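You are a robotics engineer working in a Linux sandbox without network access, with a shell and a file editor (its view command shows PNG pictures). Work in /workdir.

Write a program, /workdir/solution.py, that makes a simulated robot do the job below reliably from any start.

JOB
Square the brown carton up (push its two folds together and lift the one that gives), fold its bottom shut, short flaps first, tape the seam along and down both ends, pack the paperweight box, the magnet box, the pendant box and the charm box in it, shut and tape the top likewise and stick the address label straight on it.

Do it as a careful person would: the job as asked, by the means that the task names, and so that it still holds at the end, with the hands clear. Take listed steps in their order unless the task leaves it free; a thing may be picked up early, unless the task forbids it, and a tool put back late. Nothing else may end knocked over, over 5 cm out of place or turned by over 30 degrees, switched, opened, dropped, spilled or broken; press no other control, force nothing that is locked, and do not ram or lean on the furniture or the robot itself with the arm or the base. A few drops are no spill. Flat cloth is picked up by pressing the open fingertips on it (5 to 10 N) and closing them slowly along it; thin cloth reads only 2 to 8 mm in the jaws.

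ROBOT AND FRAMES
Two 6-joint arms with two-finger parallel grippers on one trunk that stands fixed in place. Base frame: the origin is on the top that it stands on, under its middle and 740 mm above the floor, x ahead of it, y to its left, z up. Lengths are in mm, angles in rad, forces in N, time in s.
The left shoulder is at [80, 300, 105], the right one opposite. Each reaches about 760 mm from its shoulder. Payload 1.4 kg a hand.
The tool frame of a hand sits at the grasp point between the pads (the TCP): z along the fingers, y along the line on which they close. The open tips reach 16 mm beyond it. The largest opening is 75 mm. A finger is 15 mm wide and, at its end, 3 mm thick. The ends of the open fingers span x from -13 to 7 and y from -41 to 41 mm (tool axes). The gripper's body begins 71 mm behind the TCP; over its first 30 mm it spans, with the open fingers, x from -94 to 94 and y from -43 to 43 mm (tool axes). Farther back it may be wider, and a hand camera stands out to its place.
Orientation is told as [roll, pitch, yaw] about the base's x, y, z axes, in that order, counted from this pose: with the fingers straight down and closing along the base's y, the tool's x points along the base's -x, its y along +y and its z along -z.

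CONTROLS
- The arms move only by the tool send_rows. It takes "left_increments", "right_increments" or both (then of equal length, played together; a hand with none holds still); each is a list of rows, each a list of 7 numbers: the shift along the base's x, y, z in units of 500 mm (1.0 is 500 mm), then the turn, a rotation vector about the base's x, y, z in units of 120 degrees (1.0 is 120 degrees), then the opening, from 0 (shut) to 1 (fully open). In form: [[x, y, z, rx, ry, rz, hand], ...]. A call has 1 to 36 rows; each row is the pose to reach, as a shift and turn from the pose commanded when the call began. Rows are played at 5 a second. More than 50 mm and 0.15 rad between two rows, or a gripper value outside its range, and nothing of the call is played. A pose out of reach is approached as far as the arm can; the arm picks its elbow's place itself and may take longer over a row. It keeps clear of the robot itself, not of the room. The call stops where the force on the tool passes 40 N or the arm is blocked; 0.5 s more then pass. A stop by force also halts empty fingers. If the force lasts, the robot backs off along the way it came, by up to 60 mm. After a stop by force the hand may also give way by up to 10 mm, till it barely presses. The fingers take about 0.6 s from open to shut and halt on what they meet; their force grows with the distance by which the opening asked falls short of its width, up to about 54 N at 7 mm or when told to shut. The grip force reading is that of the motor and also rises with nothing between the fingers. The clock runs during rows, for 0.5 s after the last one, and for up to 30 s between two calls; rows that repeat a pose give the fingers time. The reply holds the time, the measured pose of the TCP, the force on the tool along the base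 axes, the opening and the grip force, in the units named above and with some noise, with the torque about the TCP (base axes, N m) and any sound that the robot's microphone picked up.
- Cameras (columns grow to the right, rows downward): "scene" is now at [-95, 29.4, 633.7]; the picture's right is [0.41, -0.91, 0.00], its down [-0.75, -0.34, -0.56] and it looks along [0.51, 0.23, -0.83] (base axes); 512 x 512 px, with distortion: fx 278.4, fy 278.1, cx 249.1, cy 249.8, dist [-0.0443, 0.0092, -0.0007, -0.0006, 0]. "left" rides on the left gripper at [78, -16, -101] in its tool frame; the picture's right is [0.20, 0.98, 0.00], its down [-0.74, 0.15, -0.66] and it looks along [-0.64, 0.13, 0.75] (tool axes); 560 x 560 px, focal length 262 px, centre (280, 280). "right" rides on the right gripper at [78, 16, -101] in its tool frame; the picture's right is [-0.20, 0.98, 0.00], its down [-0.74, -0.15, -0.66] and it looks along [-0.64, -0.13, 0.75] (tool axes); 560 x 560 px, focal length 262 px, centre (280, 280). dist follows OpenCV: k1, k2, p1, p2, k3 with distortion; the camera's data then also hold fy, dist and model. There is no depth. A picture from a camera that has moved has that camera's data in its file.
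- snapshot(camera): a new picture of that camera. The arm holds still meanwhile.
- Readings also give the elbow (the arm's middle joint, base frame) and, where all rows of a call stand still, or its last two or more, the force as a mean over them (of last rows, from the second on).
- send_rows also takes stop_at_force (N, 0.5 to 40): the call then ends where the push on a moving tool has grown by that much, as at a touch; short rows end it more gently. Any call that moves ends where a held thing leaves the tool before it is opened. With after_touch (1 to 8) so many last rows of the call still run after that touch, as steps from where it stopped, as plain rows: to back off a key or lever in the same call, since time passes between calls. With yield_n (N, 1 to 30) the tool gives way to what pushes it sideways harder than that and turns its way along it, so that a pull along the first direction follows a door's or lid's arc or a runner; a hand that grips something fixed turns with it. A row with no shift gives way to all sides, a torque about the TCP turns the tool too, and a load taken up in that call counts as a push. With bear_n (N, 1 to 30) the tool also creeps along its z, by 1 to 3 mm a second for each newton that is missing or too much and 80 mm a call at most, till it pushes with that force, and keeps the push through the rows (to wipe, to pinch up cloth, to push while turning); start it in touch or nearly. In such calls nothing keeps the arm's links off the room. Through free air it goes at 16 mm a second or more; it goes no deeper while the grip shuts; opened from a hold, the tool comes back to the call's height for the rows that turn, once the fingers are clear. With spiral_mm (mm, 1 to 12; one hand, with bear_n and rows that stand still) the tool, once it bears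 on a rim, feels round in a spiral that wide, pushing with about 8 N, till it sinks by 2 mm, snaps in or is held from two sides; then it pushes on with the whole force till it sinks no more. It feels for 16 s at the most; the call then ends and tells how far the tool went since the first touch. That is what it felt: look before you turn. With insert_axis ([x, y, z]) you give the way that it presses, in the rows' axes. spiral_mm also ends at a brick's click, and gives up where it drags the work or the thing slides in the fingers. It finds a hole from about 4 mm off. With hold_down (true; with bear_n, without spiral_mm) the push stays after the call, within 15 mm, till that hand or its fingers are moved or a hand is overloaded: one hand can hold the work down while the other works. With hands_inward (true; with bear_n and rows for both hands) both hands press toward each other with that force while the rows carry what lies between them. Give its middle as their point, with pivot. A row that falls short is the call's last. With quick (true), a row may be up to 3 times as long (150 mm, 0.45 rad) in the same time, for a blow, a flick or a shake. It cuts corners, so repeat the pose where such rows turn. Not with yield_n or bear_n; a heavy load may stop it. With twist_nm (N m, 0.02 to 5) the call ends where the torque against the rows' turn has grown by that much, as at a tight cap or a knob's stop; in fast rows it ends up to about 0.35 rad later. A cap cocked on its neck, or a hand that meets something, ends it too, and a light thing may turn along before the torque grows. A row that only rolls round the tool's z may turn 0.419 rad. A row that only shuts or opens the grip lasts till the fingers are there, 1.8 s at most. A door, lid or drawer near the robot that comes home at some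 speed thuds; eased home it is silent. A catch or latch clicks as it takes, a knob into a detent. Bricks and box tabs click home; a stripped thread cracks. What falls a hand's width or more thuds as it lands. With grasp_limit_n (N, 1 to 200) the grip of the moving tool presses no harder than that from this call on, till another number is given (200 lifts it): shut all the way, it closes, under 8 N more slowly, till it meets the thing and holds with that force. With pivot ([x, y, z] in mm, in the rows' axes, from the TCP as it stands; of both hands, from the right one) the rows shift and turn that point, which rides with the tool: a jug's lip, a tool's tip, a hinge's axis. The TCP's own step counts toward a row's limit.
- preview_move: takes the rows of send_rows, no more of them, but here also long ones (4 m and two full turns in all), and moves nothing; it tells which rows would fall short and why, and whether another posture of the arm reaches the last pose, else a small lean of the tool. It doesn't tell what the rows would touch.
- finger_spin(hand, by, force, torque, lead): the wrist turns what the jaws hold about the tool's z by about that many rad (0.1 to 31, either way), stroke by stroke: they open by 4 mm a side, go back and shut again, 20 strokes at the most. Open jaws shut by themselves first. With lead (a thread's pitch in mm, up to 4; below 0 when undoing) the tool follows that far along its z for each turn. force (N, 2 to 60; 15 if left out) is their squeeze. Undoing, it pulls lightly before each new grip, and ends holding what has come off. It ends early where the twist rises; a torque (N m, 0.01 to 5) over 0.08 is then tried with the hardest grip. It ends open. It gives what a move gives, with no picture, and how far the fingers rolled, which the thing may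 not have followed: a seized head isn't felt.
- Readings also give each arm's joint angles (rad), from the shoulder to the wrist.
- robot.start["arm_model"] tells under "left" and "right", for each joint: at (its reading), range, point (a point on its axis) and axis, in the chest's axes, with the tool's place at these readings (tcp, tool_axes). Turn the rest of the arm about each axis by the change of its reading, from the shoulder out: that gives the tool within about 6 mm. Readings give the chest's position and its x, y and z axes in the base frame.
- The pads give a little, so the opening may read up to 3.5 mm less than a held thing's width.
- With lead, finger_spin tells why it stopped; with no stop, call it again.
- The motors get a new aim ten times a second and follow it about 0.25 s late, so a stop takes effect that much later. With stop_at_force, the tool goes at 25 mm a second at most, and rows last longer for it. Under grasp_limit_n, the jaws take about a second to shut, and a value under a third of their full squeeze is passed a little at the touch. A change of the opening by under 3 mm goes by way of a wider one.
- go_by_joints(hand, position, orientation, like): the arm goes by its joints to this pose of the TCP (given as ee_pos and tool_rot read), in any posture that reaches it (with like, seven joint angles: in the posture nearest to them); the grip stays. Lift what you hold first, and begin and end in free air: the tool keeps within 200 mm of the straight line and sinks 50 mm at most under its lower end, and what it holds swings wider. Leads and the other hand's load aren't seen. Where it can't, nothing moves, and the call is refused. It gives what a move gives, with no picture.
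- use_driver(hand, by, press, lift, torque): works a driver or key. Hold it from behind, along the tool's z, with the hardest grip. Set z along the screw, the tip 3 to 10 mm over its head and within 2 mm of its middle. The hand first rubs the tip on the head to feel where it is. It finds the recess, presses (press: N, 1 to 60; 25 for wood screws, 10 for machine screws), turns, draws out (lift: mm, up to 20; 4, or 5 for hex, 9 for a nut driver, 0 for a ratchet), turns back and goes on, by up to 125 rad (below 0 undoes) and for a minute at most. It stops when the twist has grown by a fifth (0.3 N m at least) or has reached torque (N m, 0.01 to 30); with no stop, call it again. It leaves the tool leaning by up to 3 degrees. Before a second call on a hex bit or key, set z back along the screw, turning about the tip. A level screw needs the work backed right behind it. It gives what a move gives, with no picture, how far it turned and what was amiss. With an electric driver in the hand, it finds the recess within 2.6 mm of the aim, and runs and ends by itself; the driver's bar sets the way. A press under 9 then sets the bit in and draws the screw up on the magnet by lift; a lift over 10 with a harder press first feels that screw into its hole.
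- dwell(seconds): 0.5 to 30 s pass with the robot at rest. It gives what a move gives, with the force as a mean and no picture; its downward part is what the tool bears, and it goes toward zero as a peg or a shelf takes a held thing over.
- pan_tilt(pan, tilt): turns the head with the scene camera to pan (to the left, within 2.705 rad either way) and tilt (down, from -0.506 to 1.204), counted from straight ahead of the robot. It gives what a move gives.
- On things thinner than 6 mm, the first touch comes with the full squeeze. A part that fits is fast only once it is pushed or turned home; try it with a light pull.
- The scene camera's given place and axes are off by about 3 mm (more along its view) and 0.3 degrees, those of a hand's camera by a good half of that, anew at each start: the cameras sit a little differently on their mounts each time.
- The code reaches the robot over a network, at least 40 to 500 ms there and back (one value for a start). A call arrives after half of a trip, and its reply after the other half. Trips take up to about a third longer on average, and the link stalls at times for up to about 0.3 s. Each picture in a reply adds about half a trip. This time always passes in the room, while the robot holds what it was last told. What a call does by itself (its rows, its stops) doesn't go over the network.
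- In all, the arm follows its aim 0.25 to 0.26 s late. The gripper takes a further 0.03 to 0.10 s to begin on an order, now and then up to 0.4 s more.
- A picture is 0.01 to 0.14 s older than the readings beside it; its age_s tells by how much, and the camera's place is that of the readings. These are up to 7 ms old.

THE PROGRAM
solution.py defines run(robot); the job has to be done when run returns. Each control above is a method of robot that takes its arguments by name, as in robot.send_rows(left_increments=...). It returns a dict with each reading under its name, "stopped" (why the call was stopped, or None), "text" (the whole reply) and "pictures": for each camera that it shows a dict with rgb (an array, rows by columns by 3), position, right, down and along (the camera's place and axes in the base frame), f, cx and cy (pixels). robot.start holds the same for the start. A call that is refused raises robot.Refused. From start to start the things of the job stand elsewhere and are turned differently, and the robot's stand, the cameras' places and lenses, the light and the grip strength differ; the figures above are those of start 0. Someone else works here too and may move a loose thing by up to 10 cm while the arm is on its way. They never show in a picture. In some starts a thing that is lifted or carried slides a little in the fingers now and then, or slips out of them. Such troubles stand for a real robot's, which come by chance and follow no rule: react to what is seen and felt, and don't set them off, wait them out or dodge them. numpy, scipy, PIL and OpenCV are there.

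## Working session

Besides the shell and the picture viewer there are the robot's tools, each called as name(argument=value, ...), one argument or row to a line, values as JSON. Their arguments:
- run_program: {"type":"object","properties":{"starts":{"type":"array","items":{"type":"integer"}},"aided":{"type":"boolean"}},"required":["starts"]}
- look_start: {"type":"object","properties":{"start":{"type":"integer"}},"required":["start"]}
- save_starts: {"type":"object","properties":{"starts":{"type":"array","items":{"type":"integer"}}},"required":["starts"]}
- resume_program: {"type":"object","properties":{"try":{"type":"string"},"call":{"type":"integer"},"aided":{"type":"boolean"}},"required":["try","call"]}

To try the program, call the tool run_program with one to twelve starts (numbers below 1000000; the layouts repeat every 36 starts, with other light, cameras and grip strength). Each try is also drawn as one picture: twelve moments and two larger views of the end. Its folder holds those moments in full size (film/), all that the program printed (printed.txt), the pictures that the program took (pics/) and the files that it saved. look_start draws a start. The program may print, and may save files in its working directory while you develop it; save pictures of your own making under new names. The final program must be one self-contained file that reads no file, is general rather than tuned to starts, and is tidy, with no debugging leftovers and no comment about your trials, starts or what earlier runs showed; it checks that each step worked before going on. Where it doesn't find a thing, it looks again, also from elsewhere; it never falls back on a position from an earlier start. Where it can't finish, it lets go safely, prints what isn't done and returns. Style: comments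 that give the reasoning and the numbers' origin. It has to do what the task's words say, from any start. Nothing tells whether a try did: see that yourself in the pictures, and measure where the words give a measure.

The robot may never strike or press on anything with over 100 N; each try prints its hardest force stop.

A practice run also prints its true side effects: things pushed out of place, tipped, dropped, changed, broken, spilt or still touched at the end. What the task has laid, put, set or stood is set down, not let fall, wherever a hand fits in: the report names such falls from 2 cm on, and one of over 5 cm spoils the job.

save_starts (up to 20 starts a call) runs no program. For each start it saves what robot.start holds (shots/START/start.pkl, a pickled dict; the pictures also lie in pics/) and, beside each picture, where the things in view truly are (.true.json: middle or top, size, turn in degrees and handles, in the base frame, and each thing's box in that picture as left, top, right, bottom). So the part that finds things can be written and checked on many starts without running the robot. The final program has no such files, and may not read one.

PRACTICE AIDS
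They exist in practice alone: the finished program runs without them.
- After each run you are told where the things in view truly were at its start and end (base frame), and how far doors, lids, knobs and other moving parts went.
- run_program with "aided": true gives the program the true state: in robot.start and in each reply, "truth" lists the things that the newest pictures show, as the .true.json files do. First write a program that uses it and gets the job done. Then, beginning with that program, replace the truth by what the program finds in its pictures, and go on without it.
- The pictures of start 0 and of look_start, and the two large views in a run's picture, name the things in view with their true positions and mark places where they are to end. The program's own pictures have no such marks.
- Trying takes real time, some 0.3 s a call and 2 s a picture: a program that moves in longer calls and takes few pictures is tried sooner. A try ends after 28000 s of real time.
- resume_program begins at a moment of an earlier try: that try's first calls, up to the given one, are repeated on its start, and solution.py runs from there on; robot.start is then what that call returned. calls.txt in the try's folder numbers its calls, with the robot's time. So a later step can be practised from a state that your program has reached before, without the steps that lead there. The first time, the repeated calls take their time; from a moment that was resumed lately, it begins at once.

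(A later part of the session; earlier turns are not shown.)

View /workdir/pics/m.png

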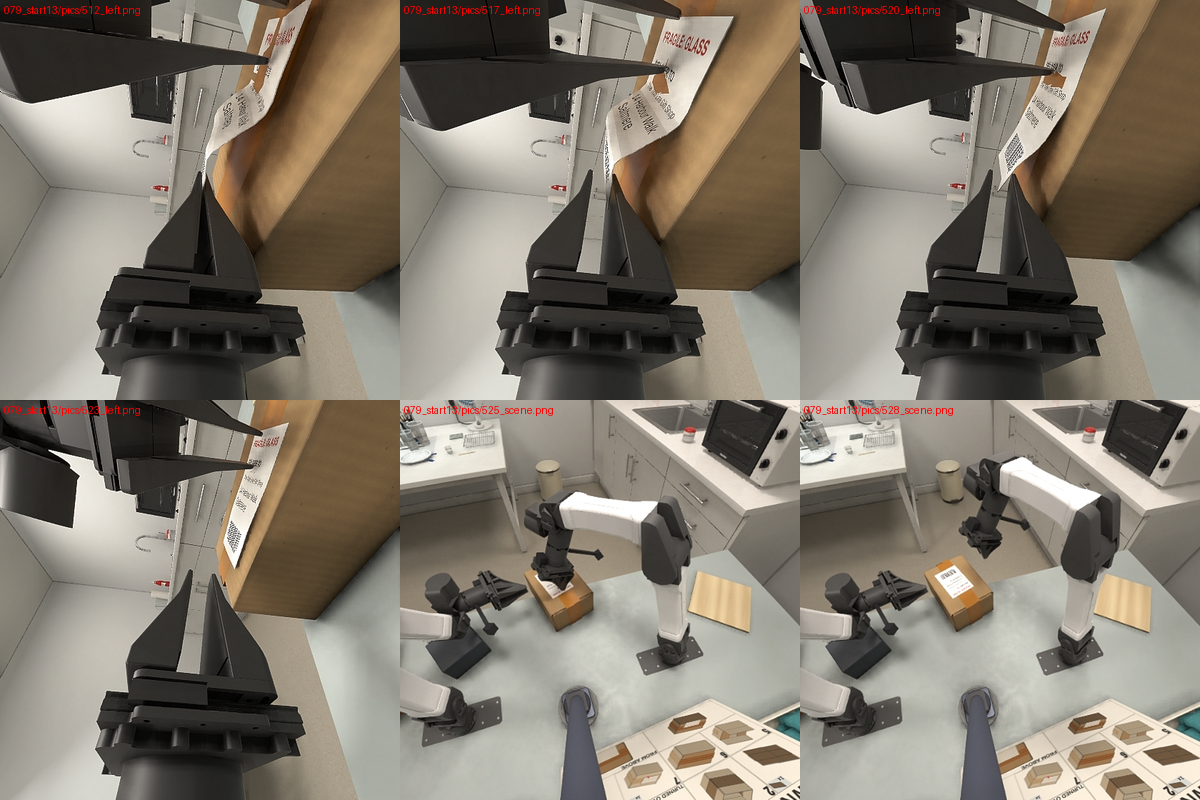

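```bash
cd /workdir && ls && cat src/a_core.py
```

```text
dev
pics
runs
shots
solution.py
src
start0
tab.py
import numpy as np
import cv2
from scipy import ndimage, optimize
from scipy.spatial.transform import Rotation

# ---------------------------------------------------------------- geometry (mm, rad, N)

HANDS = ('left', 'right')
X, Y, UP = np.eye(3)
DEG = np.pi / 180
POINTING_DOWN = np.diag([-1., 1., -1.])     # the tool's axes at roll = pitch = yaw = 0


class Trouble(Exception):
    """A step didn't work."""


def vec(*a):
    return np.array(a, float)


def norm(v):
    return float(np.linalg.norm(v))


def unit(v):
    return np.asarray(v, float) / norm(v)


def heading(a):
    return vec(np.cos(a), np.sin(a), 0)


def angle_of(v):
    return float(np.arctan2(v[1], v[0]))


def wrap(a, period=2 * np.pi):
    return (a + period / 2) % period - period / 2


def turn(v):
    """Rotation matrix of a rotation vector."""
    return cv2.Rodrigues(np.asarray(v, float))[0]


def turn_of(R):
    return Rotation.from_matrix(R).as_rotvec()


def frame(z, x):
    """Axes with this z, and with x as near to the given one as can be."""
    z = unit(z)
    x = unit(x - z * (z @ x))
    return np.column_stack([x, np.cross(z, x), z])


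def down(yaw, lean=0., toward=None):
    """Fingers down and closing across yaw, the tips leaning out toward a heading (yaw unless given)."""
    toward = yaw if toward is None else toward
    return turn(-lean * heading(toward + np.pi / 2)) @ turn(yaw * UP) @ POINTING_DOWN


# ---------------------------------------------------------------- the arms

# Link lengths and joint ranges are those of robot.start["arm_model"], with both arms in one sign convention.
NOMINAL_BASE = {'left': vec(60, 300, 105), 'right': vec(60, -300, 105)}
BASE = dict(NOMINAL_BASE)
UPPER_ARM, FOREARM, FOREARM_BEND, WRIST = 264., 252.2, 0.2402, 74.
TCP_FROM_WRIST = vec(44, 0, 166.2)
LOW = vec(-2.583, -1.536, 0.035, -1.536, -1.536, -2.059)
HIGH = vec(2.583, 2.059, 3.054, 1.536, 1.536, 2.059)
STIFFNESS = vec(80, 80, 80, 10, 10, 10) * 1000      # N mm per rad: joint lag against the torque read
TIP = vec(0, 0, 16)                                 # the fingertips in the tool frame


def chain(hand, q):
    """TCP, tool axes, and a point on and the axis of each joint."""
    A = turn(q[0] * UP)
    shoulder = BASE[hand] + 20 * A[:, 0]
    elbow = shoulder + A @ turn(q[1] * Y) @ UP * UPPER_ARM
    pitch = elbow + A @ turn((q[1] + q[2] - FOREARM_BEND) * Y) @ UP * FOREARM
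    H = A @ turn((q[1] + q[2] + q[3]) * Y)
    wrist = pitch + WRIST * H[:, 2]
    R = H @ turn(q[4] * X) @ turn(q[5] * UP)
    points = np.array([BASE[hand], shoulder, elbow, pitch, wrist, wrist])
    axes = np.array([UP, A[:, 1], A[:, 1], A[:, 1], H[:, 0], R[:, 2]])
    return wrist + R @ TCP_FROM_WRIST, R, points, axes


def joints_for(hand, p, R):
    """The joint angles for a pose, and how far they are from the ends of their ranges (below 0: out of reach)."""
    d = p - R @ TCP_FROM_WRIST - BASE[hand]
    yaw = angle_of(d)
    M = turn(-yaw * UP) @ R
    pitch = (np.arctan2(M[0, 2], M[2, 2]) + np.pi / 4) % (2 * np.pi) - np.pi / 4
    out, up = np.hypot(d[0], d[1]) - 20 - WRIST * np.sin(pitch), d[2] - WRIST * np.cos(pitch)
    span = np.hypot(out, up)
    bend = np.arccos(np.clip((span ** 2 - UPPER_ARM ** 2 - FOREARM ** 2) / (2 * UPPER_ARM * FOREARM), -1, 1))
    shoulder = np.arctan2(out, up) - np.arctan2(FOREARM * np.sin(bend), UPPER_ARM + FOREARM * np.cos(bend))
    elbow = bend + FOREARM_BEND
    q = vec(yaw, shoulder, elbow, pitch - shoulder - elbow, np.arcsin(np.clip(-M[1, 2], -1, 1)),
            np.arctan2(M[1, 0], M[1, 1]))
    return q, min((q - LOW).min(), (HIGH - q).min(), (UPPER_ARM + FOREARM - span) / 100)


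def reach(hand, aim):
    """joints_for an aim. High up or far out, the wrist can't bend enough for the fingers to point down: they then
    lean outward about the aim's point, till the wrist has 0.1 rad to spare."""
    R = aim.R
    for _ in range(30):
        q, margin = joints_for(hand, aim.p - R @ aim.at, R)
        over = q[3] - (HIGH[3] - .1)
        if over < .001:
            break
        R = turn(-min(.4 * over, .06) * heading(q[0] + np.pi / 2)) @ R
    return q, margin


def torques(hand, q, force, at):
    """Joint torques with which the arm pushes with force at a point of the tool."""
    p, R, points, axes = chain(hand, q)
    return np.cross(axes, p + R @ at - points) @ force


def bearing(hand, p):
    return angle_of(p - BASE[hand])


class Aim:
    """Where a point of the tool (the fingertips unless given) is to be, the tool's axes, the opening in mm (None:
    as it is) and the force with which that point is to push there."""

    def __init__(self, p, R, gap=None, push=(0, 0, 0), at=TIP):
        self.p, self.R, self.gap, self.push, self.at = np.array(p, float), R, gap, np.array(push, float), at

    def but(self, shift=0., **changes):
        a = Aim(self.p + shift, self.R, self.gap, self.push, self.at)
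        a.__dict__.update(changes)
        return a

    def back(self, by):
        """The same, drawn back along the fingers and not pushing."""
        return self.but(-by * self.R[:, 2], push=np.zeros(3))


# Balls (x, y, z, radius) that cover a finger and the rest of the hand, in the tool frame, and the camera's mast.
# The sizes are those of the robot's own parts as its cameras show them.
FINGER_BALLS = np.array([(-2, 2, 7, 9), (-8, 3, -12, 15), (-18, 4, -38, 24), (-55, 2, -47, 19), (-80, 2, -54, 13)], float)
HAND_BALLS = np.array([(x, y, -77, 24) for x in (-10, -44, -77) for y in (-25, 25)]
                      + [(-44, 0, -120, 34), (-44, 0, -166, 36), (25, 0, -118, 12), (52, 0, -113, 17)], float)
CAMERA_BALL = {'left': vec(86, -17, -111, 22), 'right': vec(86, 17, -111, 22)}
MAST_BALLS = np.array([(0, 0, 30, 52), (0, 0, 90, 48), (-130, 0, 640, 90)]
                      + [(-160 * t, 0, 130 + 490 * t, 24) for t in np.linspace(0, 1, 14)])
ARM_BALLS = 16      # the last balls of Arms.balls: from the wrist's motor back to the foot


def gaps_between(A, B):
    return np.linalg.norm(A[:, None, :3] - B[None, :, :3], axis=2) - A[:, None, 3] - B[None, :, 3]


class Block:
    """An upright box to keep clear of: its middle on the table, heading, length, width and height."""

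    def __init__(self, middle, yaw, *size):
        self.middle, self.R, self.half = vec(*middle[:2], size[2] / 2), turn(yaw * UP), vec(*size) / 2

    def gaps(self, balls):
        d = np.abs((balls[:, :3] - self.middle) @ self.R) - self.half
        return np.linalg.norm(np.maximum(d, 0), axis=1) + np.minimum(d.max(1), 0) - balls[:, 3]


class Arms:
    """Moves both arms. The joints are springs of known stiffness, so a force is had by commanding the joints
    beyond the pose by torque / stiffness, and a surface is felt by how far the tool stays behind. All angles kept
    here are true ones: the reading plus that joint's offset."""

    def __init__(self, robot):
        self.robot, self.reply = robot, robot.start
        self.offset = {h: np.zeros(6) for h in HANDS}
        self.shift = {h: np.zeros(3) for h in HANDS}
        self.sent = {h: self.joints(h) for h in HANDS}
        self.aim = {h: Aim(self.point(h), self.axes(h), 75.) for h in HANDS}
        self.load = dict.fromkeys(HANDS)            # weight of a held tool and where in the tool frame it acts
        self.held = dict.fromkeys(HANDS, np.zeros((0, 4)))      # balls that cover what the hand holds
        self.blocks = {}

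    def call(self, name, **arguments):
        self.reply = getattr(self.robot, name)(**arguments)
        return self.reply

    def joints(self, hand):
        R = Rotation.from_euler('xyz', self.reply[hand + '_tool_rot']).as_matrix() @ POINTING_DOWN
        return joints_for(hand, self.reply[hand + '_ee_pos'] + self.shift[hand], R)[0] + self.offset[hand]

    def axes(self, hand):
        return chain(hand, self.joints(hand))[1]

    def point(self, hand, at=TIP):
        p, R = chain(hand, self.joints(hand))[:2]
        return p + R @ at

    def gap(self, hand):
        return self.reply[hand + '_gripper_width']

    def force(self, hand):
        return np.array(self.reply[hand + '_ft_force'])

    def set_offset(self, hand, offset, shift):
        self.shift[hand], BASE[hand] = shift, NOMINAL_BASE[hand] + shift
        self.sent[hand] = self.sent[hand] + offset - self.offset[hand]
        self.offset[hand] = offset
        self.aim[hand] = Aim(*chain(hand, self.sent[hand])[:2], self.aim[hand].gap, at=0 * X)

    def command(self, hand, aim):
        q, margin = reach(hand, aim)
        if margin < -0.1:
            raise Trouble(f'the {hand} hand cannot reach {aim.p.round()} {q.round(2)}')
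        torque = torques(hand, q, aim.push, aim.at)
        if self.load[hand]:
            torque = torque + torques(hand, q, self.load[hand][0] * UP, self.load[hand][1])
        return np.clip(q + torque / STIFFNESS, LOW + .02 + self.offset[hand], HIGH - .02 + self.offset[hand])

    def between(self, hand, start, q0, end, t, by_joints):
        if by_joints:
            return q0 + t * (self.command(hand, end) - q0)
        p0 = start.p + start.R @ (end.at - start.at)
        R = turn(t * turn_of(end.R @ start.R.T)) @ start.R
        aim = Aim(p0 + t * (end.p - p0), R, None, start.push + t * (end.push - start.push), end.at)
        return self.command(hand, aim) + (1 - t) * (q0 - self.command(hand, start))     # a change of load fades in

    def move(self, left=None, right=None, speed=150., spin=.65, by_joints=False, rest=0):
        """Takes each hand through an aim or a list of aims; the two lists are kept in step. Speeds are per
        second; rest is a number of rows for which the last pose is kept."""
        ways = {h: w if isinstance(w, list) else [w] for h, w in zip(HANDS, (left, right)) if w is not None}
        rows, last = {h: [] for h in ways}, dict(self.sent)
        for i in range(max(map(len, ways.values()))):
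            ends = {h: w[min(i, len(w) - 1)] for h, w in ways.items()}
            ends = {h: a if a.gap is not None else a.but(gap=self.aim[h].gap) for h, a in ends.items()}
            count = 1
            while True:
                part = {h: [self.between(h, self.aim[h], last[h], ends[h], (k + 1) / count, by_joints)
                            for k in range(count)] for h in ways}
                over = max(self.excess(h, [last[h]] + part[h], speed, spin) for h in ways)
                if over <= 1:
                    break
                if count > 150:
                    raise Trouble('the way to a pose passes a twist of the wrist')
                count = max(count + 1, int(np.ceil(count * over)))
            for h in ways:
                gaps = np.linspace(self.aim[h].gap, ends[h].gap, count + 1)[1:]
                rows[h] += zip(part[h], gaps)
                self.aim[h], last[h] = ends[h], part[h][-1]
        self.play({h: r + r[-1:] * rest for h, r in rows.items()})

    def as_read(self, hand, q):
        p, R = chain(hand, q - self.offset[hand])[:2]
        return p - self.shift[hand], R

    def excess(self, hand, qs, speed, spin):
        """The longest of these rows, in parts of what is allowed (five rows a second, 50 mm and 0.15 rad at most)."""
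        poses = [self.as_read(hand, q) for q in qs]
        return max(max(norm(b[0] - a[0]) / min(speed / 5, 49), norm(turn_of(b[1] @ a[1].T)) / min(spin / 5, .148))
                   for a, b in zip(poses, poses[1:]))

    def play(self, rows):
        for first in range(0, len(next(iter(rows.values()))), 36):
            arguments = {}
            for h, r in rows.items():
                p0, R0 = self.as_read(h, self.sent[h])
                arguments[h + '_increments'] = [
                    [*((p - p0) / 500).tolist(), *(turn_of(R @ R0.T) / (120 * DEG)).tolist(), float(gap / 75)]
                    for (p, R), gap in ((self.as_read(h, q), gap) for q, gap in r[first:first + 36])]
                self.sent[h] = r[first:first + 36][-1][0]
            reply = self.call('send_rows', **arguments)
            if reply['stopped'] or 'out of reach' in reply['text']:
                why = reply['stopped'] or next(s for s in reply['text'].split('\n') if 'out of reach' in s)
                for h in rows:
                    self.relax(h)
                raise Trouble(f'a move ended early ({why})')

    def relax(self, hand):
        """After a call that ended early, makes the commanded pose a known one again: where the hand is."""
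        self.aim[hand] = Aim(self.point(hand), self.axes(hand), self.aim[hand].gap)
        self.sent[hand] = self.command(hand, self.aim[hand])
        p, R = self.as_read(hand, self.sent[hand])
        try:
            self.call('go_by_joints', hand=hand, position=p.tolist(),
                      orientation=Rotation.from_matrix(R @ POINTING_DOWN).as_euler('xyz').tolist())
        except self.robot.Refused:
            self.sent[hand] = self.joints(hand)

    def grip(self, hand, gap):
        self.move(**{hand: self.aim[hand].but(gap=gap)}, rest=3)

    def balls(self, hand, q, gap=None):
        """Balls that cover the arm and what it holds."""
        p, R, (foot, shoulder, elbow, pitch, wrist, _), axes = chain(hand, q)
        finger = FINGER_BALLS + vec(0, (self.aim[hand].gap if gap is None else gap) / 2, 0, 0)
        tool = np.vstack([self.held[hand], finger, finger * vec(1, -1, 1, 1), HAND_BALLS, CAMERA_BALL[hand]])
        forearm = turn(FOREARM_BEND * axes[1]) @ (pitch - elbow) * np.cos(FOREARM_BEND)     # it is set off the elbow
        arm = [(*(wrist - 58 * axes[4]), 44), (*((pitch + wrist) / 2 - 40 * axes[4]), 38), (*pitch, 40)]
        arm += [(*(pitch - t * forearm), 34) for t in (.17, .34, .5, .67, .84)] + [(*(pitch - forearm), 46), (*elbow, 46)]
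        arm += [(*(elbow + t * (shoulder - elbow)), 36) for t in (.2, .4, .6, .8, 1)] + [(*(foot - 55 * UP), 46)]
        return np.vstack([np.c_[p + tool[:, :3] @ R.T, tool[:, 3]], arm])

    def clearances(self, hand, q, fixed, gap=None):
        """Gaps to the table, to what stands behind the robot, to fixed balls, to the arm itself, to the space over
        the arm's foot (where a pose no longer fixes the posture) and to each block."""
        B = self.balls(hand, q, gap)
        out = (chain(hand, q)[2][4] - BASE[hand]) @ heading(q[0])
        return vec((B[:-3, 2] - B[:-3, 3]).min(), (B[:, 0] - B[:, 3]).min() + 170, gaps_between(B, fixed).min(),
                   gaps_between(B[:-ARM_BALLS], B[-7:]).min(), out - 130,
                   *(k.gaps(B[:-2]).min() for k in self.blocks.values()))

    def fixed_balls(self, hand):
        other = HANDS[hand == 'left']
        return np.vstack([MAST_BALLS, self.balls(other, self.sent[other])])

    def route(self, hand, aim):
        """Joint angles through which the arm gets to an aim, 25 mm clear of everything (less only of what it is
        nearer to at the start or the end): straight, or else by the shortest of random detours."""
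        start, end, fixed = self.sent[hand], self.command(hand, aim), self.fixed_balls(hand)
        gap = max(self.aim[hand].gap, aim.gap or 0)
        at_end = self.clearances(hand, end, fixed, gap)
        if at_end[2] < 3:
            raise Trouble(f'the {hand} hand has no room at {aim.p.round()}')
        need = np.minimum(25, np.minimum(self.clearances(hand, start, fixed, gap), at_end) - 2)
        lever = vec(500, 500, 400, 250, 200, 150)       # mm that a part of the hand moves per rad of each joint

        def length(way):
            return sum(norm((b - a) * lever) for a, b in zip(way, way[1:]))

        def free(a, b):
            steps = int(length([a, b]) / 20) + 2
            order = sorted(range(1, steps + 1), key=lambda k: -(k & -k))        # coarse ones first
            return all((self.clearances(hand, a + (b - a) * k / steps, fixed, gap) >= need).all() for k in order)

        if free(start, end):
            return []
        chance = np.random.default_rng(0)
        for spread, count in ((100, 1), (200, 1), (120, 2), (250, 2), (400, 2)):
            ways = [[start, *(np.clip(start + (end - start) * t + chance.normal(size=6) * spread / lever,
                                      LOW + .12, HIGH - .12) for t in ((chance.random(),), (0, 1))[count - 1]), end]
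                    for _ in range(250)]
            for way in sorted(ways, key=length):
                if all(free(a, b) for a, b in zip(way, way[1:])):
                    return way[1:-1]
        raise Trouble(f'there is no free way for the {hand} hand to {aim.p.round()}')

    def travel(self, **aims):
        """Takes the hands to these aims round whatever is in the way, one after the other."""
        order = list(aims)
        try:
            detour = self.route(order[0], aims[order[0]])
        except Trouble:
            order.reverse()
            detour = self.route(order[0], aims[order[0]])
        for h in order:
            detour = detour if h == order[0] else self.route(h, aims[h])
            self.move(**{h: [Aim(*chain(h, q)[:2], at=0 * X) for q in detour] + [aims[h]]},
                      by_joints=True, speed=230, spin=.73)
```

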